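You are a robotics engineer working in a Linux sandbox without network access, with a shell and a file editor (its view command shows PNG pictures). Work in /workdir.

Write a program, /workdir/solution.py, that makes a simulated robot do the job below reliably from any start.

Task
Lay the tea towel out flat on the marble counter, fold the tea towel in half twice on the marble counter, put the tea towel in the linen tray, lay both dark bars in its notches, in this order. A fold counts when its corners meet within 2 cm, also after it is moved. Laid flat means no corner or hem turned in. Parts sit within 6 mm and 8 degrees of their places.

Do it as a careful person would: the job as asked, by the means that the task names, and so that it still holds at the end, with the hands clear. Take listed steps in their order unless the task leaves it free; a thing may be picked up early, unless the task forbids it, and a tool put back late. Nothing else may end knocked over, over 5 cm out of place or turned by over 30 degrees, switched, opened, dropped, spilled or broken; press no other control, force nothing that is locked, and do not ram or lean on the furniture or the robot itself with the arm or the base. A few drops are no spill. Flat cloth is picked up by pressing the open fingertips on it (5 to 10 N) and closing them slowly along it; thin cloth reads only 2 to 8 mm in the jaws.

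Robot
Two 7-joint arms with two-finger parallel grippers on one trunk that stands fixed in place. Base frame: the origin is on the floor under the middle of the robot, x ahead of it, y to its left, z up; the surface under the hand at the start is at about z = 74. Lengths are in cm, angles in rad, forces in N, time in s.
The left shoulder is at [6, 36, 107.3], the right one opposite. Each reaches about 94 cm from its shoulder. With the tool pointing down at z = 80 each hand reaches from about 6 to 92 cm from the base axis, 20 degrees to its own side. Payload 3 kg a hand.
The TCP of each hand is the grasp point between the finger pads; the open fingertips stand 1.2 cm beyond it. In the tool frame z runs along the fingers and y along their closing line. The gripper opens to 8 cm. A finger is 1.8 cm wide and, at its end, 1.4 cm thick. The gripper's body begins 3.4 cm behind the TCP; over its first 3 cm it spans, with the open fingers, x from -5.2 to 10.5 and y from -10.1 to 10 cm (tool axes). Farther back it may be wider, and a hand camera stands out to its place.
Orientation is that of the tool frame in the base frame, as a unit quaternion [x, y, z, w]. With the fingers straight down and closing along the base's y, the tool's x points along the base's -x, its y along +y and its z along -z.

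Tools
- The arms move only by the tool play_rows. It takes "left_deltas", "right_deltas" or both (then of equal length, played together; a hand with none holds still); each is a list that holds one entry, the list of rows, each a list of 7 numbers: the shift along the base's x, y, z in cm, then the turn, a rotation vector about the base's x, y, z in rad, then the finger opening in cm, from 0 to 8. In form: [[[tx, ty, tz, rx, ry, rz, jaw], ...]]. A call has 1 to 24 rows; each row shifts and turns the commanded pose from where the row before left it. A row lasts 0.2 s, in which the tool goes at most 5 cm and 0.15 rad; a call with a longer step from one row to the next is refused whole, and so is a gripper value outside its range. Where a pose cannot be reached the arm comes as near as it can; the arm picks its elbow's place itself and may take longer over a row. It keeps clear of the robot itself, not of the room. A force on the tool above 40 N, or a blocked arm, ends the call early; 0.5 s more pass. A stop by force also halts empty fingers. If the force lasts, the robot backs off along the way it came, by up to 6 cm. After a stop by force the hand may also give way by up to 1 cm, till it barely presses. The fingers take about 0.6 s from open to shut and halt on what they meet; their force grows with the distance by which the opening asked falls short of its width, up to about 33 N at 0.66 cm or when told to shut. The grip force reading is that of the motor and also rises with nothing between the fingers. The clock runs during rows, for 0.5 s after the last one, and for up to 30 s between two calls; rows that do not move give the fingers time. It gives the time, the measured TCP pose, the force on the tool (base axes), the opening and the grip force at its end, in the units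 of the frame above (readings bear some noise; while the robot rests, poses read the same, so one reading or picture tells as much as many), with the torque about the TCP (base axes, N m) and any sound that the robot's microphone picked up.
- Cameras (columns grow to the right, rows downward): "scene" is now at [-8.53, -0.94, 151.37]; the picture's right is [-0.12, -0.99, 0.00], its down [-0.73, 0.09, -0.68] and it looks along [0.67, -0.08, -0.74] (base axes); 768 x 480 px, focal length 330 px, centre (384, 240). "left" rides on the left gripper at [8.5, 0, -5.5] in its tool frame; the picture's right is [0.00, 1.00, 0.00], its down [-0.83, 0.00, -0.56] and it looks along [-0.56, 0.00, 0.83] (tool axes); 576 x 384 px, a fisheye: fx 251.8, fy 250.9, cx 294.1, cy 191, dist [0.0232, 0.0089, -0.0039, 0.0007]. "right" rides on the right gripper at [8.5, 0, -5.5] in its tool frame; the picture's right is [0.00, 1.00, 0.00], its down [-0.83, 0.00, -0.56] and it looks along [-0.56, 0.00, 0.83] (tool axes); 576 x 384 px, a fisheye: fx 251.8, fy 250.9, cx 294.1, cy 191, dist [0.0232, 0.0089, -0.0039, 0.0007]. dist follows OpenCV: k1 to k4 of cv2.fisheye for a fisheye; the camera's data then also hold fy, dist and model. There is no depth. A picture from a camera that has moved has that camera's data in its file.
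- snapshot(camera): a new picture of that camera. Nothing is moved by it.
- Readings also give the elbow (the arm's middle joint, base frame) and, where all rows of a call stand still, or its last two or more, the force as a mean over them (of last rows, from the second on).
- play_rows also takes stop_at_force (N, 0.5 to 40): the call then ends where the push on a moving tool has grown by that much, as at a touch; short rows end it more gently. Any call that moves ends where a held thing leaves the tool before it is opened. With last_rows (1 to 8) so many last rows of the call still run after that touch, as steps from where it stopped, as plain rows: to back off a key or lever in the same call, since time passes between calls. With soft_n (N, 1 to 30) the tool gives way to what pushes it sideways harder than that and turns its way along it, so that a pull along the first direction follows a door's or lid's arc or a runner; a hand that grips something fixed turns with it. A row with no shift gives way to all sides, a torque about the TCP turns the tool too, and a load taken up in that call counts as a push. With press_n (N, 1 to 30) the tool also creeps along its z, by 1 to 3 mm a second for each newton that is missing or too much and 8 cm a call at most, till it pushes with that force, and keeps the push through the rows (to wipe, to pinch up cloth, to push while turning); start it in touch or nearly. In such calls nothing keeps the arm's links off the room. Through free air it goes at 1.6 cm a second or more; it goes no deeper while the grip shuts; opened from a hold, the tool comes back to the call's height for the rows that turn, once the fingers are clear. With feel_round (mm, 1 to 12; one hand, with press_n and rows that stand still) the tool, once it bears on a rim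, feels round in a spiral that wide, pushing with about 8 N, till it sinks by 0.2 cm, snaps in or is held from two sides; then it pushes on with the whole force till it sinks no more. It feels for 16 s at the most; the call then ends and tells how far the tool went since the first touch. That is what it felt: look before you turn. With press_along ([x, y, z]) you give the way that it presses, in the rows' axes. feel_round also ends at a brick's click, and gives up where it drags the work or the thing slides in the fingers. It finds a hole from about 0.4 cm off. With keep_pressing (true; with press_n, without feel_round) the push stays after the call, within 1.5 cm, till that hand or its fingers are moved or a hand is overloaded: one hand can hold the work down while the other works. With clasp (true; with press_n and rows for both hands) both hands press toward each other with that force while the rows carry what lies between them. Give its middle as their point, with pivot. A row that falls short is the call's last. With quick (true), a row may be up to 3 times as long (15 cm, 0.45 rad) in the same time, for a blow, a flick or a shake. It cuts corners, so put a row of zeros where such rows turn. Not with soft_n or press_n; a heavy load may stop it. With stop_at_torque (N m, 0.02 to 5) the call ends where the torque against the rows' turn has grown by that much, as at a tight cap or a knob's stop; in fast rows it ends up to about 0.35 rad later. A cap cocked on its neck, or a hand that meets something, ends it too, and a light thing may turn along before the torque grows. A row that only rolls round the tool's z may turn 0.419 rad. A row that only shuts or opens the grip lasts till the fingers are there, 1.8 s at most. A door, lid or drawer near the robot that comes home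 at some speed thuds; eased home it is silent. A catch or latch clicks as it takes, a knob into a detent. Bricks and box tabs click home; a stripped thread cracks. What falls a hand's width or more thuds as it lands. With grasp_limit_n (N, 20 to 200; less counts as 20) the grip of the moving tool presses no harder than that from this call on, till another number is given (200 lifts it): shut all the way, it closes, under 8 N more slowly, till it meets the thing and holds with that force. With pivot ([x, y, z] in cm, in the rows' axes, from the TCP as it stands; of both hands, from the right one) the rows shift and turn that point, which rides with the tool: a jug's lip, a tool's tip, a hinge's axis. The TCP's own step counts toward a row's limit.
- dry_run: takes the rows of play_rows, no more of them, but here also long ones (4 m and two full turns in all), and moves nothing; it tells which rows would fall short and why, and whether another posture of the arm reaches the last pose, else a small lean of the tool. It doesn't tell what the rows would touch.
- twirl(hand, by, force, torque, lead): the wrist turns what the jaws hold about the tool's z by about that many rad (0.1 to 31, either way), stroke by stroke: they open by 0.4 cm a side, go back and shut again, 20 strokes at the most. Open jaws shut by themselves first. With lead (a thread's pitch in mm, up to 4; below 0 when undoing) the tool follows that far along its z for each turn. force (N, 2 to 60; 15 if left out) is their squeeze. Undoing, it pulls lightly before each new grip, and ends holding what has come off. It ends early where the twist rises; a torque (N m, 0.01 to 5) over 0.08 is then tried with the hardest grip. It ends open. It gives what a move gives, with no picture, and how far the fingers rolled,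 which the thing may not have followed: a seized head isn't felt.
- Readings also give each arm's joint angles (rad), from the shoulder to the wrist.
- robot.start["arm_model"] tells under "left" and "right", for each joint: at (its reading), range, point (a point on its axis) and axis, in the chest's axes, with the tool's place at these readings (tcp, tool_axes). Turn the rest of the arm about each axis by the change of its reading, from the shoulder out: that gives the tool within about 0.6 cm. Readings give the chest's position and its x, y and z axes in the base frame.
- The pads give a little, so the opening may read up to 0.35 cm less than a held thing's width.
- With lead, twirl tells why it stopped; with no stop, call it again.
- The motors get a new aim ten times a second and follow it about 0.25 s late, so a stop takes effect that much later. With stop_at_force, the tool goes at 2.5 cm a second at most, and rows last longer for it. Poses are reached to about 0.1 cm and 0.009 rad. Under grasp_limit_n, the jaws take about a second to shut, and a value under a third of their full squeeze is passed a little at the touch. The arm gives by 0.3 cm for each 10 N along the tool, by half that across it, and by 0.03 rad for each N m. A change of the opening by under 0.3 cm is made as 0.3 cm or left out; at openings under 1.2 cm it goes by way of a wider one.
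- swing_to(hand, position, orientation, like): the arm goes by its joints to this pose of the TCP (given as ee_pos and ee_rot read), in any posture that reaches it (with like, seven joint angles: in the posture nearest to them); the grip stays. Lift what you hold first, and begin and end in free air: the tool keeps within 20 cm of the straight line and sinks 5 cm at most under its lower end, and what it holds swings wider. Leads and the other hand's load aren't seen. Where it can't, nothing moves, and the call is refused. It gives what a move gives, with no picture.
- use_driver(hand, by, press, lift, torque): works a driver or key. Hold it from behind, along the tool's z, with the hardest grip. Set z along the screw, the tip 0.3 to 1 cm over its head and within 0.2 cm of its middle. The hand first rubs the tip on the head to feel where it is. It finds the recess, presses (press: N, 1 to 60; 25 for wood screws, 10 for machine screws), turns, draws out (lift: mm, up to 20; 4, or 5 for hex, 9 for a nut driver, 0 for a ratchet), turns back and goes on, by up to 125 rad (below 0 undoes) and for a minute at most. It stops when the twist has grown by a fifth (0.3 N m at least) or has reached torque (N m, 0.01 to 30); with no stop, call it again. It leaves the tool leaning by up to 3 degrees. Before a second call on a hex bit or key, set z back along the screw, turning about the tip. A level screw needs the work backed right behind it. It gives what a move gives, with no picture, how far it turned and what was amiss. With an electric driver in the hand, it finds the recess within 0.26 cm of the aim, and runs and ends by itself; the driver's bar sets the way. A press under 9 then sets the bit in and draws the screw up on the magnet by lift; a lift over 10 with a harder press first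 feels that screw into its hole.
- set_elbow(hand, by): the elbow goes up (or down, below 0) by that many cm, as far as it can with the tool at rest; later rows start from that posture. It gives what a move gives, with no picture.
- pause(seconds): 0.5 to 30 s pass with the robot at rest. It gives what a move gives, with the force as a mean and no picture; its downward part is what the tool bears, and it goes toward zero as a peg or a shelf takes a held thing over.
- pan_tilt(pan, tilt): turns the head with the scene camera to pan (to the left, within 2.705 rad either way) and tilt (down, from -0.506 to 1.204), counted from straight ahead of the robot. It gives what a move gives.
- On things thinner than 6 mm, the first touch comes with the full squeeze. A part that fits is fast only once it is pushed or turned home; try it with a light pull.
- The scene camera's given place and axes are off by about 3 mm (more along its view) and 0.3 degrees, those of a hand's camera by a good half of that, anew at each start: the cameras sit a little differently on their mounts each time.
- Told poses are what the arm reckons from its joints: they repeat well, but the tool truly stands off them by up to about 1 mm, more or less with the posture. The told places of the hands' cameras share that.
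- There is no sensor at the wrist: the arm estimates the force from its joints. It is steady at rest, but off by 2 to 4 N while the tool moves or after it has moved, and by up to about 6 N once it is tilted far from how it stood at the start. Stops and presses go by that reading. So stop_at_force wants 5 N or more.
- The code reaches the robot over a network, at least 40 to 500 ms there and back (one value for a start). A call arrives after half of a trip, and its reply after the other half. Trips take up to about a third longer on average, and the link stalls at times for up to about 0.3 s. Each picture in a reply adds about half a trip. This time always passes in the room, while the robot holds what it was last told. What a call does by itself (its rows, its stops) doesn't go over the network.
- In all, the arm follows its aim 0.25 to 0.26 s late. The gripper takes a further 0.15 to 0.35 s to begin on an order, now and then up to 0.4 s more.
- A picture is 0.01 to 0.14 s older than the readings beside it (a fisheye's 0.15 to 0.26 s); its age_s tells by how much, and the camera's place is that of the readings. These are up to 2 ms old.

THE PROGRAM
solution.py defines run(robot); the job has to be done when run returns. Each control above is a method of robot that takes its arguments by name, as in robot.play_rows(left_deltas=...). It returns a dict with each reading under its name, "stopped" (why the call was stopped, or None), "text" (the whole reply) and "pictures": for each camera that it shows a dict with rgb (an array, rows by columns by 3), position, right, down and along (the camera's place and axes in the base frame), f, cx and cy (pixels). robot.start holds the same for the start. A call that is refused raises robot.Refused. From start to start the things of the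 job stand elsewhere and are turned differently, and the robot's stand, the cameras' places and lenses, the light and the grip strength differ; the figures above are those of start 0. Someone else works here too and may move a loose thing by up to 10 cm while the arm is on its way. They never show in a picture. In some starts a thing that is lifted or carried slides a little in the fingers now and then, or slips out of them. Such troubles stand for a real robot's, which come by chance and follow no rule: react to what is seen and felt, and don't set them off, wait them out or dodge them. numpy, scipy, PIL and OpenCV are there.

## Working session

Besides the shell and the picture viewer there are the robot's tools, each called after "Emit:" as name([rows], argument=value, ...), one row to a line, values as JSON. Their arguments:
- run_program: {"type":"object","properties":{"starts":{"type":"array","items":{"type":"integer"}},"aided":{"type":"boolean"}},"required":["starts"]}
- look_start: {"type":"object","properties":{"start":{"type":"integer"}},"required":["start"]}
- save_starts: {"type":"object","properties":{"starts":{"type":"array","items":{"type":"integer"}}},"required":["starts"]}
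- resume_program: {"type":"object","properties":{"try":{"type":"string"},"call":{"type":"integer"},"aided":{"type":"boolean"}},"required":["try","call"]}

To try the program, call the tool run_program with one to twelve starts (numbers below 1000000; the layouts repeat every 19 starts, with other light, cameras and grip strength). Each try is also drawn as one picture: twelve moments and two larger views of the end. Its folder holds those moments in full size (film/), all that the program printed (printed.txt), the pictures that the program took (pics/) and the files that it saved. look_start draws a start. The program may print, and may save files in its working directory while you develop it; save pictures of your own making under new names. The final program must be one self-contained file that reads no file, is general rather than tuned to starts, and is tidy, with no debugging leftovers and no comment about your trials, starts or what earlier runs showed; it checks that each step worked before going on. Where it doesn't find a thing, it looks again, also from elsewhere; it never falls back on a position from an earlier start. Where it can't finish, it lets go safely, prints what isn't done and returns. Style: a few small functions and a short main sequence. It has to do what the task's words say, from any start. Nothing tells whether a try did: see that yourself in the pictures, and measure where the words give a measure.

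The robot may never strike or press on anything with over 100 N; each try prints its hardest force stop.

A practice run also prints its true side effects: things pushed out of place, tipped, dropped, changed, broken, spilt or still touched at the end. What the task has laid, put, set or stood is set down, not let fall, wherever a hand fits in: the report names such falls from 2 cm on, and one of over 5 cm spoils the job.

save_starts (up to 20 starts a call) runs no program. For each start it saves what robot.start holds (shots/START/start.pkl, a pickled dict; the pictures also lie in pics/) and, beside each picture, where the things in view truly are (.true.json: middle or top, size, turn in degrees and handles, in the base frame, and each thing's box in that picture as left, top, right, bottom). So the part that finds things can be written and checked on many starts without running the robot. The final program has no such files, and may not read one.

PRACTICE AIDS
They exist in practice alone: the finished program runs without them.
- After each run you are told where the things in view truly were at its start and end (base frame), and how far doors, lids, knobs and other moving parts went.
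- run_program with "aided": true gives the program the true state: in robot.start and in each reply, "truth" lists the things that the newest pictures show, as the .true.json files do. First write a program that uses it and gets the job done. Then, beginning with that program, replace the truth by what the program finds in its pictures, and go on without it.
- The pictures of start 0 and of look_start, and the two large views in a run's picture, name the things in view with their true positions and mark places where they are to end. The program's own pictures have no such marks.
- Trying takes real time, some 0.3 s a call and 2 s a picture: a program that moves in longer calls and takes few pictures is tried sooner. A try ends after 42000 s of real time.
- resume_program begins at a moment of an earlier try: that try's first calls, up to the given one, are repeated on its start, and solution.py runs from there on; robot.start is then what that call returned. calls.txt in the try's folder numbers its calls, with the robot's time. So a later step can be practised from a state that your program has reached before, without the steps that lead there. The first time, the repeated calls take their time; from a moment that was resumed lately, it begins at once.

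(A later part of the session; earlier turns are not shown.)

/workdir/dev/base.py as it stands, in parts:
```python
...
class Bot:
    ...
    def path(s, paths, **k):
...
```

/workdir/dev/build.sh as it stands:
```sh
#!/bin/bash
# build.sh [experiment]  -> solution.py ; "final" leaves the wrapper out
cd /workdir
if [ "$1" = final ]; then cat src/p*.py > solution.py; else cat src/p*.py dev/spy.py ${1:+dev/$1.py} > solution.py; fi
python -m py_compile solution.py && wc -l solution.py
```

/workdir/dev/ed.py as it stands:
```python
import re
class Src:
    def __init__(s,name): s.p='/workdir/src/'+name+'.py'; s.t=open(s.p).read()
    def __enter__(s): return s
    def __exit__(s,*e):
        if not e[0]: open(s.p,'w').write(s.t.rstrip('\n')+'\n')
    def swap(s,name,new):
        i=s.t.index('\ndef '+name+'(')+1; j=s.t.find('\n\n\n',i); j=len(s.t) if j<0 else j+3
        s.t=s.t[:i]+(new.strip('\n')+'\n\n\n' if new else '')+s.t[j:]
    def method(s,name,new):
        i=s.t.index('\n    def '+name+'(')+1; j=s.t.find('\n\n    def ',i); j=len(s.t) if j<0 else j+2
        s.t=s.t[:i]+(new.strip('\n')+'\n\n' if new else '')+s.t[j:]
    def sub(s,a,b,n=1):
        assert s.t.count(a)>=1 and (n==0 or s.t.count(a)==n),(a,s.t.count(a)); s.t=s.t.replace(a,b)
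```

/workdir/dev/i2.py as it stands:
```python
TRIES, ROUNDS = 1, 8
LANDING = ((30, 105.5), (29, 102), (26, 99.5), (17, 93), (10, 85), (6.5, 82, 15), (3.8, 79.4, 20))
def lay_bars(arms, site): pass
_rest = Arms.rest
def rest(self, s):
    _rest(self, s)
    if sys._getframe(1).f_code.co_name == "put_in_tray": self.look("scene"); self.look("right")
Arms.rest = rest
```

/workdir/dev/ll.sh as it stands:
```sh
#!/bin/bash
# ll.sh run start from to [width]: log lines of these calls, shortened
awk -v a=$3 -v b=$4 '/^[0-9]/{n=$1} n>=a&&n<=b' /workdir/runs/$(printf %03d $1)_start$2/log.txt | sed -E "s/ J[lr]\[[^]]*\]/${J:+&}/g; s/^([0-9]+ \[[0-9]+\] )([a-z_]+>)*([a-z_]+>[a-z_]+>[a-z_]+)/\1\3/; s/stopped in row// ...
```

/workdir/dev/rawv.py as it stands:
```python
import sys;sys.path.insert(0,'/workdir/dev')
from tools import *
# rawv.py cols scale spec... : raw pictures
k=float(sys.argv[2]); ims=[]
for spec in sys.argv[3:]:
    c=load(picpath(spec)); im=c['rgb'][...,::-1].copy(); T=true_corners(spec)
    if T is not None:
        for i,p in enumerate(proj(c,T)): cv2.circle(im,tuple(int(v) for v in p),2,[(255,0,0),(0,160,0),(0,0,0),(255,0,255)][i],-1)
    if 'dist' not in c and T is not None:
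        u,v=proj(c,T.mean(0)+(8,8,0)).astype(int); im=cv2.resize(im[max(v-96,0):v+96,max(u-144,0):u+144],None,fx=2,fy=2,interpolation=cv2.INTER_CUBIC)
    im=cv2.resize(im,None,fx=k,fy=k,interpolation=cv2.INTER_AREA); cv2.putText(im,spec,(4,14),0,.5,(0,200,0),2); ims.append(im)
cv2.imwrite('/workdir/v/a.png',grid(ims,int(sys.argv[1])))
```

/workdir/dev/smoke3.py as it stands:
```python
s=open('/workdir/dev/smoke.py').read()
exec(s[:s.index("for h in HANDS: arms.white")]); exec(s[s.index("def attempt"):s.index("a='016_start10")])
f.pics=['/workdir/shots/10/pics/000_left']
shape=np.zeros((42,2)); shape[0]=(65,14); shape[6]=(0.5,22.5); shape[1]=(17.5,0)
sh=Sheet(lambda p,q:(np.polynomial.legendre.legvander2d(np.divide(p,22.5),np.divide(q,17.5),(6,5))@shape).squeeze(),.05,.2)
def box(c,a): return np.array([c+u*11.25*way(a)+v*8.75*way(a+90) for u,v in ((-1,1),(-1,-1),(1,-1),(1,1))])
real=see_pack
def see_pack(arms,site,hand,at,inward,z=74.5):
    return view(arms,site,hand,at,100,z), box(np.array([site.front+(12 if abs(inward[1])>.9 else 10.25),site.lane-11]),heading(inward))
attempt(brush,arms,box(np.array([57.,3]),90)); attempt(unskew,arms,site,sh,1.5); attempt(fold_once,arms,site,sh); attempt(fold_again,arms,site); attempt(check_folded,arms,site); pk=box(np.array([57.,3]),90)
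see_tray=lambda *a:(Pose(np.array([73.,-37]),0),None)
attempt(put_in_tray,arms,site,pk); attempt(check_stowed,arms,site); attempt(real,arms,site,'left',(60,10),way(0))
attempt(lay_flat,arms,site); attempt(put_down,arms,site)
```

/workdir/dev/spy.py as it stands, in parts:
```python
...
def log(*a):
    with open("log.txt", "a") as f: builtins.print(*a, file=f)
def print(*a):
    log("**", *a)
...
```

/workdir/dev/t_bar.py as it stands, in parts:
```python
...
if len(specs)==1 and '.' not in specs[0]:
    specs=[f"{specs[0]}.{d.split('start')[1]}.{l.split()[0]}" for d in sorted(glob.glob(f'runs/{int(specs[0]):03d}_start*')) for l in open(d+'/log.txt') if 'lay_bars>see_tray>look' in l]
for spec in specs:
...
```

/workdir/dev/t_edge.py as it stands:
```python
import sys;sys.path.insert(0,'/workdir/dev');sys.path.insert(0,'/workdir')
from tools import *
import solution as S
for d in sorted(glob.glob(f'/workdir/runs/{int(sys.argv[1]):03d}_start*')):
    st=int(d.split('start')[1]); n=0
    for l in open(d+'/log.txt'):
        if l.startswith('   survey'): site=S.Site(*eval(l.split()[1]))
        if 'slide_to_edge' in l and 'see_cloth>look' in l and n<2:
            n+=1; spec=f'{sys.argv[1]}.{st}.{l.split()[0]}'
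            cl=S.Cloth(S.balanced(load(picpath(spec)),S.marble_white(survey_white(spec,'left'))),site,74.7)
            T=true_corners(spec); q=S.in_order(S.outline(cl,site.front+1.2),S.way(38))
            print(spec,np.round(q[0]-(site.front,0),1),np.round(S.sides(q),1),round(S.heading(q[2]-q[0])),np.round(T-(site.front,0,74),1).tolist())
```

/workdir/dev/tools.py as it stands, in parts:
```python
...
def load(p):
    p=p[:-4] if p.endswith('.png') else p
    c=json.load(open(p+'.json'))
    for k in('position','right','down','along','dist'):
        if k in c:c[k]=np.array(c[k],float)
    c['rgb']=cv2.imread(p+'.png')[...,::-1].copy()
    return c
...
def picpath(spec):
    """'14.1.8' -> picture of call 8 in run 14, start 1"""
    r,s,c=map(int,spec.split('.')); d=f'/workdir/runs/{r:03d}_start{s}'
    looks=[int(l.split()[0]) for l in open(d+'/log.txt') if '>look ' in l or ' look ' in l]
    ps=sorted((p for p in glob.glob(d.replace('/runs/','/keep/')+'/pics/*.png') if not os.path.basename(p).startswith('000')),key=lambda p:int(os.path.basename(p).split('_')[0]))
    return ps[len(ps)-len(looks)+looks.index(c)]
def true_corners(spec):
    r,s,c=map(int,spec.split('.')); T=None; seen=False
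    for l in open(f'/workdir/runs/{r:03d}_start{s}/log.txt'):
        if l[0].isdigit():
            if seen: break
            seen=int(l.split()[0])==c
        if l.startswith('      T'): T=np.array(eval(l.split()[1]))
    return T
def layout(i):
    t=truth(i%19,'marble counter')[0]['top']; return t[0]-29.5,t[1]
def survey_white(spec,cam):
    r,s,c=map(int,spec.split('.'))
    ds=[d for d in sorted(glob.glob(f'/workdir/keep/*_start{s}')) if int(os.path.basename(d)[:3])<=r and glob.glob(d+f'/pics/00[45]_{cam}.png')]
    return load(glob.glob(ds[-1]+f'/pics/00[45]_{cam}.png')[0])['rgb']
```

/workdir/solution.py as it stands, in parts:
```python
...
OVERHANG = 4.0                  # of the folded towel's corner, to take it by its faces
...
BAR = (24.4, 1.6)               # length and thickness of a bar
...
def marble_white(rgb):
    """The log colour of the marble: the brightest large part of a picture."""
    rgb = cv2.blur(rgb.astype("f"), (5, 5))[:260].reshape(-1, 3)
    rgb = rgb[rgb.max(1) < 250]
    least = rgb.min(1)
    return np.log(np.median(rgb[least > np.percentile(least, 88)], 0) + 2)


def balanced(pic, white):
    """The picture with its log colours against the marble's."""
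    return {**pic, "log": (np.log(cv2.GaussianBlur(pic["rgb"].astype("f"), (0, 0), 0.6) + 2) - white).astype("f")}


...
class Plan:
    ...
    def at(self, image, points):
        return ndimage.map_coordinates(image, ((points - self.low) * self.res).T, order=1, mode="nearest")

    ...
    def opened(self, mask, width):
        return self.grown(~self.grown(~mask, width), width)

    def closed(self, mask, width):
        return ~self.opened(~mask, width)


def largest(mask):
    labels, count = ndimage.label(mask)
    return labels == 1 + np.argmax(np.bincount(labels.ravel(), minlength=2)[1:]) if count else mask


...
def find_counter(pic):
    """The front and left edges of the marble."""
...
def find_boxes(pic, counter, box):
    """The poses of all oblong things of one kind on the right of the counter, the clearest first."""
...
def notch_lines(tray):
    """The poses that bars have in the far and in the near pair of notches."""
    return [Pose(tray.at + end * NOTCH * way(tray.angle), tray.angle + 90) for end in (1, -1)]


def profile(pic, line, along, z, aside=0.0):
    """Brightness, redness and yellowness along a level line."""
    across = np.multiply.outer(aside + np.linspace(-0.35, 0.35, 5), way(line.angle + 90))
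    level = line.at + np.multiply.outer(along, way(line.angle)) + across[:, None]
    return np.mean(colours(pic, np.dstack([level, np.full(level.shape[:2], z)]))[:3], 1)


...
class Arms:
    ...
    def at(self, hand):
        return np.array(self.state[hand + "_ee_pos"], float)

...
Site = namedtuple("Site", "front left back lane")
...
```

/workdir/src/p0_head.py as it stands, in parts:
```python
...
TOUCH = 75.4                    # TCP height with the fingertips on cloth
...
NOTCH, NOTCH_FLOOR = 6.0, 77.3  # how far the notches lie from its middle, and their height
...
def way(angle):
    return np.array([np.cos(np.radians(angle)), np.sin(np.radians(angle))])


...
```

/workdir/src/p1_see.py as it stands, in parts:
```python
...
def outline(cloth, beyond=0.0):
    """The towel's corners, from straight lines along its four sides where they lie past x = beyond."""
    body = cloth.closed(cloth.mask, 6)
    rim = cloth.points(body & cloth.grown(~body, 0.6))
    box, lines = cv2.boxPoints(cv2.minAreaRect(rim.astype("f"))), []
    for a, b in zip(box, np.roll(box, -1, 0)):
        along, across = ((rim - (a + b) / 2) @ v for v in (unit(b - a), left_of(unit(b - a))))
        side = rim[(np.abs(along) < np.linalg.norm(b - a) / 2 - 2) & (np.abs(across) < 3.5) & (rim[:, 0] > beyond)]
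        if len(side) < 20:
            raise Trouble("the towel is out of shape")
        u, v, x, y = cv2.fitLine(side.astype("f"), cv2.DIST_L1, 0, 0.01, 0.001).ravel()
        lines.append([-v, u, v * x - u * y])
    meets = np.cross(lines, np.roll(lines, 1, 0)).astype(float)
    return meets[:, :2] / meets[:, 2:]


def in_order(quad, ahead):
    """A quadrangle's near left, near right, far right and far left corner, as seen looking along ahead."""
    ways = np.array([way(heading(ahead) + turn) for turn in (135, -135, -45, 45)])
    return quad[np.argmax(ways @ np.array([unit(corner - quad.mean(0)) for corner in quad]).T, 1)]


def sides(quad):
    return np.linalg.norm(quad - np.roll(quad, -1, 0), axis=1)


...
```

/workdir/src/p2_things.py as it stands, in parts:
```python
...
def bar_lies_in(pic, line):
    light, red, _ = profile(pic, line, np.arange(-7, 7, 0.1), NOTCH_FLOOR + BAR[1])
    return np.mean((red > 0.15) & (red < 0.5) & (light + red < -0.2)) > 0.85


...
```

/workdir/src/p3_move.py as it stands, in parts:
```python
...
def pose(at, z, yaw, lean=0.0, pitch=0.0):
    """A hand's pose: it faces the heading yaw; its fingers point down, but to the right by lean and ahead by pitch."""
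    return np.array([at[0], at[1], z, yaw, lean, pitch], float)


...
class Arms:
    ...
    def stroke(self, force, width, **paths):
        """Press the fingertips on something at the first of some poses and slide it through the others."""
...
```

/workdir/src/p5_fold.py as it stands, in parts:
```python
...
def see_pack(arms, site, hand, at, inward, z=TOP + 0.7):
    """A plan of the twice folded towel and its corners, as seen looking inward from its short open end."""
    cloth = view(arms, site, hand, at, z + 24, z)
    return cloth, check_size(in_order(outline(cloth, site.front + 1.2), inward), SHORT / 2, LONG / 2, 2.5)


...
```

```bash
cd /workdir && sed -i 's/site.front + 1.2), inward/site.front + 0.9), inward/' src/p5_fold.py && sed -i 's/if len(side) < 20:/if len(side) < 10:/' src/p1_see.py && dev/build.sh final && python - <<'EOF'
import re
s=open('/workdir/dev/t_edge.py').read()
s=s.replace("T=true_corners(spec); q=S.in_order(S.outline(cl,site.front+1.2),S.way(38))","T=true_corners(spec)\n            try: q=S.in_order(S.outline(cl,site.front+0.9),S.way(38))\n            except S.Trouble: print(spec,'fail'); continue")
s=s.replace("np.round(S.sides(q),1),","np.round(q[1]+q[3]-q[2]-(site.front,0),1),np.round(S.sides(q),1),").replace(",np.round(T-(site.front,0,74),1).tolist())",",' '.join('(%.1f,%.1f,%.1f)'%tuple(t) for t in T-(site.front,0,74)))")
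open('/workdir/dev/t_edge.py','w').write(s)
EOF
python dev/t_edge.py 66
```

```text
1280 solution.py
66.229.86 [-3.6  8.6] [-3.7  8.2] [17.6 22.5 17.3 22.1] 1 (-4.1,8.2,0.1) (-3.3,8.2,-0.1) (-3.4,8.1,-1.2) (-3.6,8.6,0.3)
66.229.93 [-5.8  8.2] [-5.8  7.5] [17.7 22.5 17.1 22. ] 2 (-4.6,7.6,-3.3) (-3.9,7.7,-3.0) (-3.4,7.6,-4.0) (-4.3,8.0,-2.7)
66.230.99 [-3.7  2.8] [-4.1  2.7] [17.2 22.4 17.4 22. ] 1 (-4.0,2.8,0.0) (-3.7,2.6,-0.8) (-3.4,2.6,-1.2) (-3.6,3.1,0.4)
66.230.106 [-5.4  2.5] [-5.6  2.1] [17.4 22.3 17.2 21.9] 2 (-4.8,2.2,-2.5) (-3.7,2.1,-3.4) (-3.1,2.1,-3.8) (-4.6,2.5,-2.0)
66.231.86 [-3.6 -1.3] [-3.7 -1.7] [17.6 22.6 17.3 22.3] 0 (-3.7,-1.5,-1.0) (-3.1,-0.8,-0.8) (-2.9,-1.0,-1.3) (-3.7,-0.9,0.6)
66.231.93 [-5.3 -2.1] [-5.6 -2.2] [17.3 22.4 17.4 22.2] 2 (-4.0,-2.3,-3.5) (-3.0,-1.5,-3.4) (-2.5,-1.6,-3.9) (-4.7,-1.6,-2.2)
66.233.86 [-3.7 -0.8] [-3.  -0.6] [18.2 22.2 18.  22.8] -1 (-3.4,-2.4,0.7) (-3.0,-0.8,-0.1) (-3.1,-0.8,-0.7) (-2.5,-0.8,1.3)
66.233.93 [-5.4 -1.7] [-4.7 -1.7] [18.3 22.1 17.8 22.6] 1 (-4.6,-3.3,-1.6) (-3.6,-1.8,-2.5) (-3.6,-1.8,-3.0) (-4.1,-1.7,-0.9)
66.234.254 [-3.9 -1.3] [-3.9 -1.8] [17.5 22.6 17.  22.3] 0 (-3.6,-1.6,-1.5) (-2.8,-0.9,0.7) (-3.2,-0.9,-0.6) (-3.1,-1.5,-1.0)
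66.234.261 [-5.5 -2.1] [-5.4 -2.5] [17.5 22.6 17.  22.4] 2 (-3.5,-2.4,-3.7) (-3.9,-1.6,-1.1) (-3.6,-1.8,-2.7) (-3.2,-2.3,-3.1)
66.235.139 [-3.6 -1.4] [-4.1 -1.9] [17.4 22.7 17.3 22. ] 1 (-3.6,-1.5,0.9) (-2.2,-1.6,-1.6) (-3.1,-1.6,-1.1) (-2.5,-1.1,-0.5)
66.235.146 [-5.  -1.8] [-5.8 -2.6] [17.5 22.8 17.4 21.7] 2 (-4.5,-2.3,-2.0) (-2.1,-2.3,-3.4) (-3.3,-2.3,-3.3) (-3.1,-1.8,-2.5)
66.236.86 [-3.7  3.7] [-3.4  3.9] [17.5 22.1 17.5 22.4] 1 (-4.1,2.8,0.4) (-3.5,3.9,-0.5) (-3.4,3.7,-1.1) (-3.3,4.3,1.0)
66.236.93 [-5.4  2.5] [-5.5  2.9] [17.1 22.  17.5 22.2] 2 (-5.0,1.7,-2.8) (-3.6,2.8,-3.6) (-3.4,2.7,-4.0) (-4.8,3.1,-1.8)
66.238.86 [-3.7  8.9] [-3.6  9.5] [17.1 21.9 17.4 22.4] 1 (-3.9,9.1,0.8) (-3.3,8.8,-0.7) (-3.5,8.8,-1.0) (-3.3,9.5,0.9)
66.238.93 [-6.3  8.1] [-5.7  8.5] [17.4 21.7 17.3 22.5] 2 (-5.1,8.1,-3.0) (-3.4,8.0,-3.7) (-3.4,7.9,-4.3) (-4.6,8.5,-2.4)
66.239.86 [-3.4 -1.2] [-3.9 -1.1] [17.4 22.4 17.7 22.2] 1 (-3.2,-1.9,-0.9) (-2.5,-0.5,-0.7) (-2.1,-0.6,-1.4) (-3.3,-0.6,0.5)
66.239.93 [-4.6 -1.5] [-5.8 -1.3] [17.  22.6 17.9 21.7] 1 (-4.1,-2.4,-2.6) (-2.9,-0.8,-2.5) (-2.3,-0.8,-3.1) (-4.5,-1.0,-1.5)
66.240.91 [-3.5  8.8] [-3.9  8.3] [17.4 22.5 17.3 21.9] 0 (-3.9,8.4,-0.4) (-3.4,8.5,-0.8) (-3.4,8.1,-0.7) (-3.5,9.0,0.9)
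66.240.98 [-5.1  7.8] [-5.6  8.1] [16.9 22.3 17.5 22.1] 3 (-4.1,7.8,-3.3) (-3.4,8.0,-3.4) (-3.5,7.8,-3.4) (-4.5,8.5,-2.1)
66.241.95 [-3.7  9.6] [-3.   8.8] [18.2 22.  17.1 22.2] 0 (-3.2,8.2,1.2) (-2.7,8.8,1.0) (-2.9,8.4,-0.6) (-2.5,9.9,1.7)
66.241.102 [-5.2  8.8] [-5.2  8. ] [17.8 22.1 17.2 21.6] 1 (-4.7,7.3,-1.7) (-4.1,8.1,-1.6) (-2.6,7.5,-3.5) (-4.5,9.0,-0.9)
```

```bash
cd /workdir && cat > /tmp/e.py <<'EOF'
import sys; sys.path.insert(0,'dev')
from ed import Src
with Src('p2_things') as s:
    s.sub('''    marble = largest(plan.opened(plan.closed(pale, 0.8), 4))''','''    towel = (plan.red > 0.1) & (plan.yellow < 0.2) & (plan.light + plan.red > -0.6)
    marble = largest(plan.opened(plan.closed(pale | towel, 0.8), 4))''')
with Src('p5_fold') as s:
    s.sub("goal = np.array([site.front - OVERHANG, site.lane - 9])\n    for slack in (0.4, 0.4, 0.5, 0.7, 0.9):","goal = np.array([site.front - OVERHANG - 0.3, site.lane - 9])\n    for slack in (0.6, 0.6, 0.7, 0.9):")
    s.sub("if abs(corner[0] - goal[0]) < slack and abs(turn) < 10 * slack:","if abs(corner[0] - site.front + OVERHANG) < slack and abs(turn) < 7 * slack:")
EOF
python /tmp/e.py; dev/build.sh final; python dev/t_left.py; cat > dev/t_front.py <<'EOF'
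import sys;sys.path.insert(0,'/workdir/dev');sys.path.insert(0,'/workdir')
from tools import *
import solution as S
E=[]
for d in sorted(glob.glob('/workdir/keep/*'))[-110:]:
    st=int(d.split('start')[1]); F,cy=layout(st); p=glob.glob(d+'/pics/00[45]_*.png')
    if len(p)<2 or '065_start223' in d: continue
    rs=[S.find_counter(S.balanced(c,S.marble_white(c['rgb']))) for c in map(load,p)]
    e=max(r.front for r in rs if r)+.25-F; E.append(e)
    if abs(e)>.5: print(d,np.round(e,1),[r and round(r.front-F,2) for r in rs])
print(len(E),np.percentile(E,[0,5,50,95,100],axis=0).round(2).T)
EOF
python dev/t_front.py; dev/build.sh i2
```

```text
1281 solution.py
/workdir/keep/053_start92 [-3.2  0.8]
/workdir/keep/064_start214 [-1.2  2. ]
196 [[-3.2 -2.7 -1.9 -1.2 -0.8]
 [-0.5 -0.2  0.5  1.2  2. ]]
108 [-0.5  -0.5  -0.15  0.1   0.35]
1353 solution.py
```

```bash
cd /workdir && dev/build.sh final; cat > dev/t_lies.py <<'EOF'
import sys;sys.path.insert(0,'/workdir/dev');sys.path.insert(0,'/workdir')
from tools import *
import solution as S, re
for d in sorted(glob.glob('/workdir/runs/0[456][0-9]_start*')):
    if not os.path.isdir(d.replace('/runs/','/keep/')): continue
    st=int(d.split('start')[1]); r=int(d.split('/')[-1][:3]); L=open(d+'/log.txt').read().split('\n'); B=Y=None; site=None; n=0; todo=None
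    for l in L+['9999 [0] end']:
        if not l: continue
        if l.startswith('   survey'): site=S.Site(*eval(l.split()[1])) if l.count(',')==3 else None
        if l.startswith('      B'): B=[np.array(eval(x)) for x in l.split()[1:]]
        if l.startswith('      Y'): Y=np.array(eval(l.split()[1]))
        if l[0].isdigit():
            if todo and site and n<2:
                seated=[b for b in B if 77.5<b[2]<80.5]
                if len(seated)>n:
                    n=len(seated)
                    try: pic=S.balanced(load(picpath(todo)),S.marble_white(survey_white(todo,'right')))
                    except Exception: todo=None; continue
                    tr=S.find_boxes(pic,site,S.TRAY_BOX)
                    if tr:
                        out=f'{todo} tray err {np.round(tr[0].at-Y[:2],1)} '
                        for line in S.notch_lines(tr[0]):
                            b=min(seated,key=lambda b:abs(b[0]-line.at[0]))
                            sh=''
                            for a in np.arange(-1.4,1.5,.2):
                                light,red,_=S.profile(pic,line,np.arange(-7,7,.1),S.NOTCH_FLOOR+S.BAR[1],-a)
                                v=np.mean((red > 0.15) & (red < 0.5) & (light + red < -0.2)); sh+='#' if v>.85 else '+' if v>.5 else '.'
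                            out+=f'{sh[:7]}|{sh[7]}|{sh[8:]} '+(f'true{b[0]-Y[0]:+.1f} z{b[2]} ' if abs(b[0]-line.at[0])<3 else ' '*15)
                        print(out)
            todo=f'{r}.{st}.{l.split()[0]}' if re.search('lay_bars>see_tray>look',l) else None
EOF
python dev/t_lies.py | tail -42
```

```text
1281 solution.py
44.104.143 tray err [-0.2 -0.1] #######|#|####### true+5.9 z78.0 .......|.|.......                
44.104.156 tray err [-0.1  0. ] #######|#|###++++ true+5.9 z78.0 #######|#|###.... true-6.1 z78.0 
44.105.121 tray err [-0.4  0. ] #######|#|##....+ true+6.0 z78.0 .......|.|.......                
44.105.164 tray err [-0.6  0. ] #######|#|##+++++ true+6.0 z78.0 #######|#|###.... true-6.0 z78.0 
44.106.157 tray err [ 0.  -0.2] #######|#|####### true+5.9 z78.0 .......|.|.......                
44.106.169 tray err [ 0.  -0.1] #######|#|####### true+5.9 z78.0 #######|#|###+... true-6.0 z78.0 
46.19.98 tray err [0.2 0.1] #######|#|####### true+6.0 z78.0 .......|.|.......                
46.19.127 tray err [0.2 0. ] #######|#|####### true+6.0 z78.0 #######|#|####... true-6.0 z78.0 
46.20.117 tray err [ 0.1 -0.3] #######|#|+++...+ true+6.1 z78.0 .......|.|.......                
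46.20.137 tray err [ 0.1 -0.3] #######|#|++++.++ true+6.1 z78.0 ++#####|#|###+... true-5.9 z78.0 
46.22.200 tray err [0. 0.] #######|#|####+++ true+6.1 z78.0 .......|.|.......                
46.22.212 tray err [-0.1  0.1] #######|#|###+... true+6.1 z78.0 #######|#|##..... true-6.0 z78.0 
46.25.103 tray err [-0.1  0.2] #######|#|####### true+5.9 z78.0 .......|.|.......                
46.25.131 tray err [-0.1  0.1] #######|#|####+++ true+5.9 z78.0 #######|#|++++... true-5.7 z77.7 
46.27.113 tray err [-0.4 -0.3] #######|#|###++++ true+5.9 z78.0 .......|.|.......                
46.27.126 tray err [-0.3 -0.2] #######|#|####### true+6.0 z78.0 #######|#|###++.. true-6.0 z78.0 
46.28.208 tray err [-0.1 -0.2] #######|#|###+... true+6.0 z78.0 .......|.|.......                
46.28.220 tray err [-0.1 -0.2] #######|#|##+.... true+5.9 z78.0 #######|#|#+..... true-6.1 z78.0 
46.31.143 tray err [-0.5 -0.2] #######|#|####### true+6.0 z78.0 .......|.|.......                
46.33.132 tray err [-0.1 -0.4] #######|#|##+++## true+5.9 z78.0 .......|.|.......                
46.33.144 tray err [-0.1 -0.4] #######|#|#...... true+5.9 z78.0 #######|#|#...... true-6.1 z78.0 
54.107.122 tray err [-0.1  0. ] #######|#|####### true+5.9 z78.0 ..+++++|+|+.+....                
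54.107.150 tray err [ 0.  -0.1] #######|#|####### true+5.9 z78.0 #######|#|###+... true-5.9 z78.0 
54.110.127 tray err [-0.3 -0.1] #######|#|###++++ true+6.1 z78.0 .......|.|.......                
54.110.151 tray err [-0.2 -0.1] #######|#|####### true+6.1 z78.0 #######|#|##+.... true-6.0 z78.0 
54.111.122 tray err [-0.2  0.1] #######|#|++++++# true+5.9 z78.0 .......|.|.......                
54.111.134 tray err [-0.1 -0. ] #######|#|#+++++# true+5.9 z78.0 #######|#|#+#+... true-6.1 z78.0 
54.113.135 tray err [-0.1 -0.2] #######|#|##+...+ true+6.0 z78.0 .......|.|.......                
54.113.147 tray err [-0.3 -0.1] #######|#|#++++++ true+6.0 z78.0 #######|#|##++... true-6.1 z78.0 
54.114.248 tray err [0.2 0.2] #######|#|#++++## true+6.1 z78.0 .......|.|.......                
54.114.269 tray err [0.1 0.3] #######|#|##++### true+6.1 z78.0 +######|#|#++.... true-5.9 z78.0 
54.115.126 tray err [ 0.1 -0.1] #######|#|####### true+6.1 z78.0 .......|.|.......                
54.115.146 tray err [-0.  -0.1] #######|#|####### true+6.1 z78.0 #######|#|##+.... true-5.9 z78.0 
64.206.146 tray err [-0.4  0. ] #######|+|+++...+ true+6.0 z78.0 .......|.|.......                
64.207.170 tray err [0.2 0.2] #######|#|#++++++ true+6.1 z78.0 .......|.|.......                
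64.207.191 tray err [0.1 0.2] #######|#|#####++ true+6.1 z78.0 +######|#|###+... true-6.0 z78.0 
64.209.174 tray err [-0.5 -0. ] #######|#|+.....+ true+5.9 z78.0 .......|.|.......                
64.209.194 tray err [-0.4 -0.2] #######|#|#+..... true+5.9 z78.0 #######|#|#+..... true-6.1 z78.0 
64.213.132 tray err [-0.2  0. ] #######|+|+++.... true+5.9 z78.0 .......|.|.......                
64.213.182 tray err [-0.1  0. ] #######|#|+++++.. true+6.0 z78.0 #######|#|###+... true-5.9 z78.0 
64.214.141 tray err [-0.4 -0.2] ######+|+|+++.... true+5.9 z78.0 .......|.|.......                
64.215.169 tray err [ 0.  -0.5] #######|#|#+++++. true+6.1 z78.0 .......|.|.......                
```

```bash
cd /workdir && python - <<'EOF'
s=open('dev/t_lies.py').read()
a=s.index("                            sh=''"); b=s.index("                        print(out)")
s=s[:a]+'''                            pr=S.profile(pic,line,np.arange(-7,7,.1),S.NOTCH_FLOOR+S.BAR[1],0.2)
                            (FULL if abs(b[0]-line.at[0])<3 else EMPTY).append([*pr.mean(1),*pr.std(1),np.median(pr[1]-pr[2]),np.mean(np.abs(pr[1]-np.median(pr[1]))<.1)])
'''+s[b:].replace("print(out)","pass")
s=s.replace("import solution as S, re","import solution as S, re\nFULL,EMPTY=[],[]")+"\nfor X in FULL,EMPTY: print(len(X)); print(np.percentile(X,[0,5,50,95,100],axis=0).round(2))\n"
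open('dev/t_lies2.py','w').write(s)
EOF
python dev/t_lies2.py; python dev/rawv.py 3 0.8 64.206.146 64.214.141 54.107.122
```

```text
68
[[-1.15  0.28  0.21  0.01  0.01  0.02 -0.05  0.72]
 [-1.04  0.32  0.23  0.02  0.01  0.02 -0.02  0.96]
 [-0.93  0.35  0.28  0.04  0.02  0.03  0.07  1.  ]
 [-0.76  0.38  0.38  0.08  0.05  0.04  0.11  1.  ]
 [-0.7   0.42  0.4   0.25  0.08  0.05  0.19  1.  ]]
26
[[-0.8   0.19  0.05  0.07  0.02  0.01 -0.16  0.16]
 [-0.75  0.21  0.05  0.07  0.02  0.01 -0.16  0.18]
 [-0.34  0.24  0.08  0.19  0.13  0.03  0.09  0.55]
 [-0.22  0.45  0.4   0.41  0.33  0.05  0.26  1.  ]
 [-0.2   0.53  0.4   0.44  0.36  0.05  0.28  1.  ]]
```

View /workdir/v/a.png

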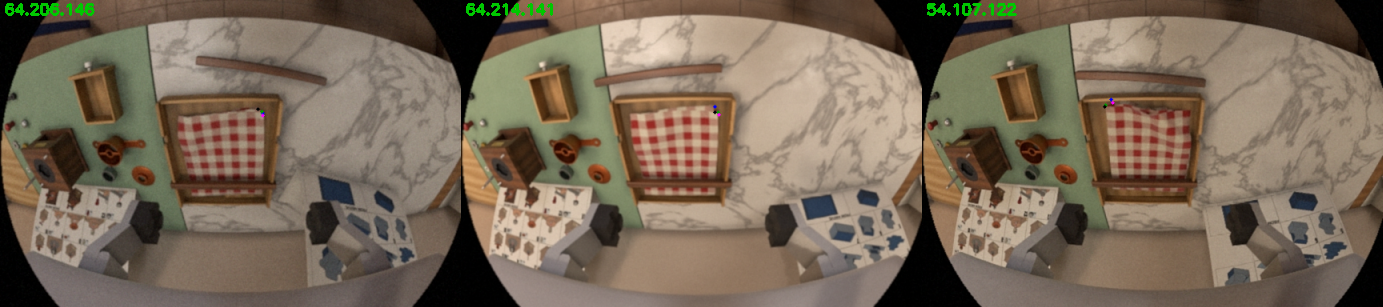

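```bash
cd /workdir && python - <<'EOF'
s=open('dev/t_lies2.py').read()
a=s.index("                            pr=S.profile"); b=s.index("                        pass")
s=s[:a]+'''                            v=[]
                            for aside in (-1.2,-.6,0,.3,.6,1.2,2):
                                light,red,yellow=S.profile(pic,line,np.arange(-7,7,.1),S.NOTCH_FLOOR+S.BAR[1],aside)
                                v.append(np.mean((yellow>0.15)&(red>yellow-0.1)&(light<-0.55)))
                            (FULL if abs(b[0]-line.at[0])<3 else EMPTY).append(v)
'''+s[b:]
open('dev/t_lies2.py','w').write(s)
EOF
python dev/t_lies2.py; J= dev/ll.sh 64 215 169 200 150
```

```text
68
[[0.   0.   0.7  0.82 0.94 0.45 0.  ]
 [0.   0.   0.92 1.   1.   0.75 0.  ]
 [0.   0.19 1.   1.   1.   1.   0.31]
 [0.22 0.88 1.   1.   1.   1.   1.  ]
 [0.79 1.   1.   1.   1.   1.   1.  ]]
26
[[0.   0.   0.   0.   0.   0.   0.  ]
 [0.   0.   0.   0.   0.   0.   0.  ]
 [0.   0.   0.   0.   0.   0.   0.  ]
 [0.01 0.01 0.01 0.01 0.02 0.02 0.02]
 [0.01 0.03 0.04 0.04 0.04 0.04 0.04]]
169 [0] lay_bars>see_tray>look right
   find_boxes (28.0, 22.8) 74.0 [68.62,-52.48,0.0]
   find_boxes (24.4, 1.6) 77.3 [49.18,-50.8,84.78] [74.27,-52.55,89.65]
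   find_boxes (24.4, 1.6) 74.0 [49.71,-52.26,85.08]
170 [407] move_bar>take_bar>move R[53.6,-52.6,88.2] F[0,1,0] o3.16
171 [0] move_bar>take_bar>look right
   fit_box [49.82,-52.34,85.08]
172 [410] move_bar>take_bar>move R[50.0,-52.4,79.5] F[1,0,1] o3.16
173 [413] move_bar>take_bar>feel R[49.8,-52.3,75.4] F[0,1,1] o3.16
174 [414] take_bar>grip>shift R[49.8,-52.3,75.4] F[0,1,2] o1.52
      B [74.7,-52.2,78.0,-90.0,0.0] [49.9,-51.8,74.8,-95.0,0.0]
175 [415] move_bar>take_bar>move R[49.8,-52.3,81.5] F[0,1,0] o0.0 STOP  3 (right hand): the held thing left the tool; the comma
      B [74.7,-52.2,78.0,-90.0,0.0] [49.8,-51.9,74.8,-95.0,0.0]
** Laying a bar again:  3 (right hand): the held thing left the tool
176 [416] release>grip>shift R[49.7,-52.3,81.5] F[0,0,0] o3.1
177 [418] release>rise>move R[49.7,-52.3,88.0] F[1,0,-1] o3.1
178 [421] lay_bars>see_tray>move R[51.5,-48.8,106.0] F[1,0,0] o8.0
179 [0] lay_bars>see_tray>look right
   find_boxes (28.0, 22.8) 74.0 [68.79,-52.58,0.02]
   find_boxes (24.4, 1.6) 77.3 [49.45,-50.83,84.26] [74.45,-52.72,90.04]
   find_boxes (24.4, 1.6) 74.0 [49.97,-52.37,84.63] [77.3,-53.79,92.28]
180 [424] move_bar>take_bar>move R[53.9,-52.8,88.1] F[1,0,0] o3.1
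181 [0] move_bar>take_bar>look right
   fit_box [49.91,-52.3,84.61]
182 [428] move_bar>take_bar>move R[50.0,-52.3,79.4] F[1,0,0] o3.1
183 [430] move_bar>take_bar>feel R[50.0,-52.3,75.6] F[1,1,0] o3.1
184 [431] take_bar>grip>shift R[50.0,-52.3,75.6] F[1,1,0] o1.52
      B [74.7,-52.2,78.0,-90.0,0.0] [50.0,-51.9,74.8,-95.0,0.0]
185 [432] move_bar>take_bar>move R[49.9,-52.3,81.4] F[0,1,0] o0.0 STOP  3 (right hand): the held thing left the tool; the comma
      B [74.7,-52.2,78.0,-90.0,0.0] [50.0,-51.9,74.8,-94.0,0.0]
** Laying a bar again:  3 (right hand): the held thing left the tool
186 [434] release>grip>shift R[49.9,-52.4,81.4] F[0,1,0] o3.1
187 [435] release>rise>move R[49.9,-52.3,88.0] F[1,0,0] o3.1
188 [438] lay_bars>see_tray>move R[51.5,-48.7,105.9] F[0,-1,-1] o8.0
189 [0] lay_bars>see_tray>look right
   find_boxes (28.0, 22.8) 74.0 [68.67,-52.49,-0.21]
   find_boxes (24.4, 1.6) 77.3 [74.4,-52.65,89.87] [49.37,-53.21,86.2]
   find_boxes (24.4, 1.6) 74.0 [50.06,-52.37,85.66] [77.74,-51.89,91.22]
190 [441] move_bar>take_bar>move R[54.1,-52.7,88.0] F[1,1,-1] o3.08
191 [0] move_bar>take_bar>look right
   fit_box [50.06,-52.36,85.62]
192 [445] move_bar>take_bar>move R[50.1,-52.3,79.5] F[0,-1,1] o3.08
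193 [447] move_bar>take_bar>feel R[50.1,-52.4,75.5] F[0,0,0] o3.08
194 [448] take_bar>grip>shift R[50.1,-52.4,75.5] F[0,1,2] o1.52
      B [74.7,-52.2,78.0,-90.0,0.0] [50.1,-51.9,74.8,-94.0,0.0]
195 [450] move_bar>take_bar>move R[50.0,-52.4,81.5] F[0,1,-2] o1.52
      B [74.7,-52.2,78.0,-90.0,0.0] [50.1,-51.9,80.8,-95.0,0.0]
196 [451] move_bar>seat_bar>move R[57.9,-52.5,81.5] F[0,-1,0] o0.0 STOP  5 (right hand): the held thing left the tool; the comma
      B [74.7,-52.2,78.0,-90.0,0.0] [52.8,-52.0,74.8,-92.0,0.0]
** Laying a bar again:  5 (right hand): the held thing left the tool
197 [452] release>grip>shift R[58.0,-52.5,81.5] F[0,0,1] o3.1
198 [454] release>rise>move R[57.9,-52.5,88.0] F[0,0,-1] o3.1
199 [457] lay_bars>see_tray>move R[51.5,-48.8,106.1] F[1,1,0] o7.96
200 [0] lay_bars>see_tray>look right
   find_boxes (28.0, 22.8) 74.0 [68.59,-52.6,0.33]
   find_boxes (24.4, 1.6) 77.3 [52.08,-51.04,87.55] [74.28,-52.68,90.02]
   find_boxes (24.4, 1.6) 74.0 [52.92,-52.58,88.0] [77.22,-53.78,90.94]
```

```bash
cd /workdir && for d in runs/0*; do n=$(grep -c "take_bar>grip" $d/log.txt 2>/dev/null); s=$(grep -E "(take_bar|seat_bar).*held thing" $d/log.txt 2>/dev/null| wc -l); c=$(grep -E "held thing" $d/log.txt 2>/dev/null| grep -v "^\*\*" | grep -vc _bar); [ "${n:-0}" -gt 0 ] && echo -n "${d#runs/0}:$n/$s/$c "; done; echo; grep -E "take_bar>(grip|move)|seat_bar|^      B" runs/064_start215/log.txt | sed 's/ J[lr]\[[^]]*\]//g' | cut -c1-130 | sed -n '1,12p;36,80p'; tail -5 runs/064_start215/printed.txt
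```

```text
42_start0:1/0/2 42_start1:2/0/0 42_start10:4/1/0 42_start11:2/0/0 42_start13:1/1/1 42_start14:4/0/1 42_start15:2/0/0 42_start2:4/0/0 42_start4:3/2/0 42_start6:3/0/1 43_start100:2/0/2 43_start101:5/0/1 43_start102:3/0/1 43_start103:2/0/1 43_start105:2/0/0 43_start106:2/0/0 44_start100:2/0/1 44_start101:2/0/2 44_start102:2/1/0 44_start104:2/0/0 44_start105:3/0/0 44_start106:2/0/0 46_start19:2/0/0 46_start20:2/0/0 46_start22:2/0/4 46_start25:3/0/1 46_start27:2/0/0 46_start28:2/0/1 46_start31:2/0/0 46_start33:2/0/0 54_start107:2/0/0 54_start110:2/0/0 54_start111:2/0/0 54_start113:2/0/0 54_start114:2/0/0 54_start115:2/0/0 64_start206:4/1/0 64_start207:2/0/0 64_start209:2/0/0 64_start213:3/0/0 64_start214:3/0/0 64_start215:6/5/0 
      B [44.4,-49.2,74.8,-87.0,0.0] [49.7,-51.8,74.8,-95.0,0.0]
157 [382] lay_bars>fetch_bar>move_bar>take_bar>move R[48.3,-49.5,88.1] F[1,1,1] o3.12
159 [385] lay_bars>fetch_bar>move_bar>take_bar>move R[44.3,-49.7,79.4] F[1,1,0] o3.12
161 [389] lay_bars>fetch_bar>move_bar>take_bar>grip>shift R[44.3,-49.7,75.4] F[0,0,1] o1.52
      B [44.3,-49.2,74.8,-87.0,0.0] [49.7,-51.8,74.8,-95.0,0.0]
162 [390] lay_bars>fetch_bar>move_bar>take_bar>move R[44.3,-49.7,81.5] F[1,0,1] o1.52
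      B [44.3,-49.3,80.9,-87.0,0.0] [49.7,-51.8,74.8,-95.0,0.0]
163 [394] lay_bars>fetch_bar>move_bar>seat_bar>move R[74.6,-52.6,81.3] F[0,1,-1] o1.52
      B [74.7,-52.1,80.6,-90.0,0.0] [49.7,-51.8,74.8,-95.0,0.0]
164 [395] lay_bars>fetch_bar>move_bar>seat_bar>feel R[74.6,-52.6,79.6] F[0,0,0] o1.52 STOP stopped in row 5 (right hand): the forc
      B [74.6,-52.2,79.0,-90.0,1.0] [49.7,-51.8,74.8,-95.0,0.0]
165 [398] lay_bars>fetch_bar>move_bar>seat_bar>press R[74.6,-52.6,78.6] F[0,2,5] o1.52
      B [74.1,-51.1,78.0,-94.0,0.0] [52.8,-24.6,74.8,-91.0,0.0]
      B [74.1,-51.1,78.0,-94.0,0.0] [52.8,-17.8,74.8,-91.0,0.0]
217 [501] lay_bars>fetch_bar>move_bar>take_bar>move R[56.9,-18.6,88.0] F[0,-1,0] o3.14
219 [505] lay_bars>fetch_bar>move_bar>take_bar>move R[52.9,-18.3,79.6] F[0,-1,0] o3.14
221 [509] lay_bars>fetch_bar>move_bar>take_bar>grip>shift R[52.9,-18.3,75.4] F[0,1,0] o1.52
222 [510] lay_bars>fetch_bar>move_bar>take_bar>move R[52.9,-18.3,81.5] F[1,1,0] o1.52
      B [74.1,-51.1,78.0,-94.0,0.0] [52.8,-17.8,80.9,-91.0,0.0]
223 [512] lay_bars>fetch_bar>move_bar>seat_bar>move R[55.9,-28.7,81.5] F[0,0,-1] o0.0 STOP stopped in row 5 (right hand): the held
      B [74.1,-51.1,78.0,-94.0,0.0] [54.1,-22.7,74.8,-91.0,0.0]
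228 [520] lay_bars>fetch_bar>move_bar>take_bar>move R[58.1,-23.1,88.0] F[1,0,1] o3.08
230 [524] lay_bars>fetch_bar>move_bar>take_bar>move R[54.1,-23.1,79.5] F[0,1,1] o3.08
232 [528] lay_bars>fetch_bar>move_bar>take_bar>grip>shift R[54.2,-23.2,75.6] F[1,0,1] o1.52
233 [529] lay_bars>fetch_bar>move_bar>take_bar>move R[54.1,-23.1,81.5] F[1,-1,0] o0.0 STOP stopped in row 3 (right hand): the held
      B [74.1,-51.1,78.0,-94.0,0.0] [54.0,-22.6,74.8,-91.0,0.0]
```

```bash
cd /workdir && cat > /tmp/e.py <<'EOF'
import sys; sys.path.insert(0,'dev')
from ed import Src
with Src('p2_things') as s:
    s.swap('bar_lies_in','''def bar_lies_in(pic, line):
    light, red, yellow = profile(pic, line, np.arange(-7, 7, 0.1), NOTCH_FLOOR + BAR[1], 0.3)
    return np.mean((yellow > 0.15) & (red > yellow - 0.1) & (light < -0.55)) > 0.6
''')
with Src('p6_bars') as s:
    s.sub("arms.stroke(5, 0, right=[pose(bar.at + (0, y), TOUCH + BAR[1], bar.angle) for y in (0, 19)])",
          "arms.stroke(5, 8, right=[pose(bar.at + (0, y), TOUCH + BAR[1], bar.angle - 90) for y in (0, 19)])")
    s.sub("for done in range(ROUNDS):\n        tray, pic","for done in range(2 * ROUNDS):\n        tray, pic")
EOF
python /tmp/e.py; sed -i '/def lay_bars/d' dev/i2.py; dev/build.sh i2; python dev/smoke3.py 2>&1 | tail -6
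```

```text
1352 solution.py
check_folded Trouble the corners do not meet
put_in_tray ok None
check_stowed Trouble the towel does not lie neatly in the tray
see_pack Trouble the towel is out of shape
lay_flat ok None
put_down ok None
```

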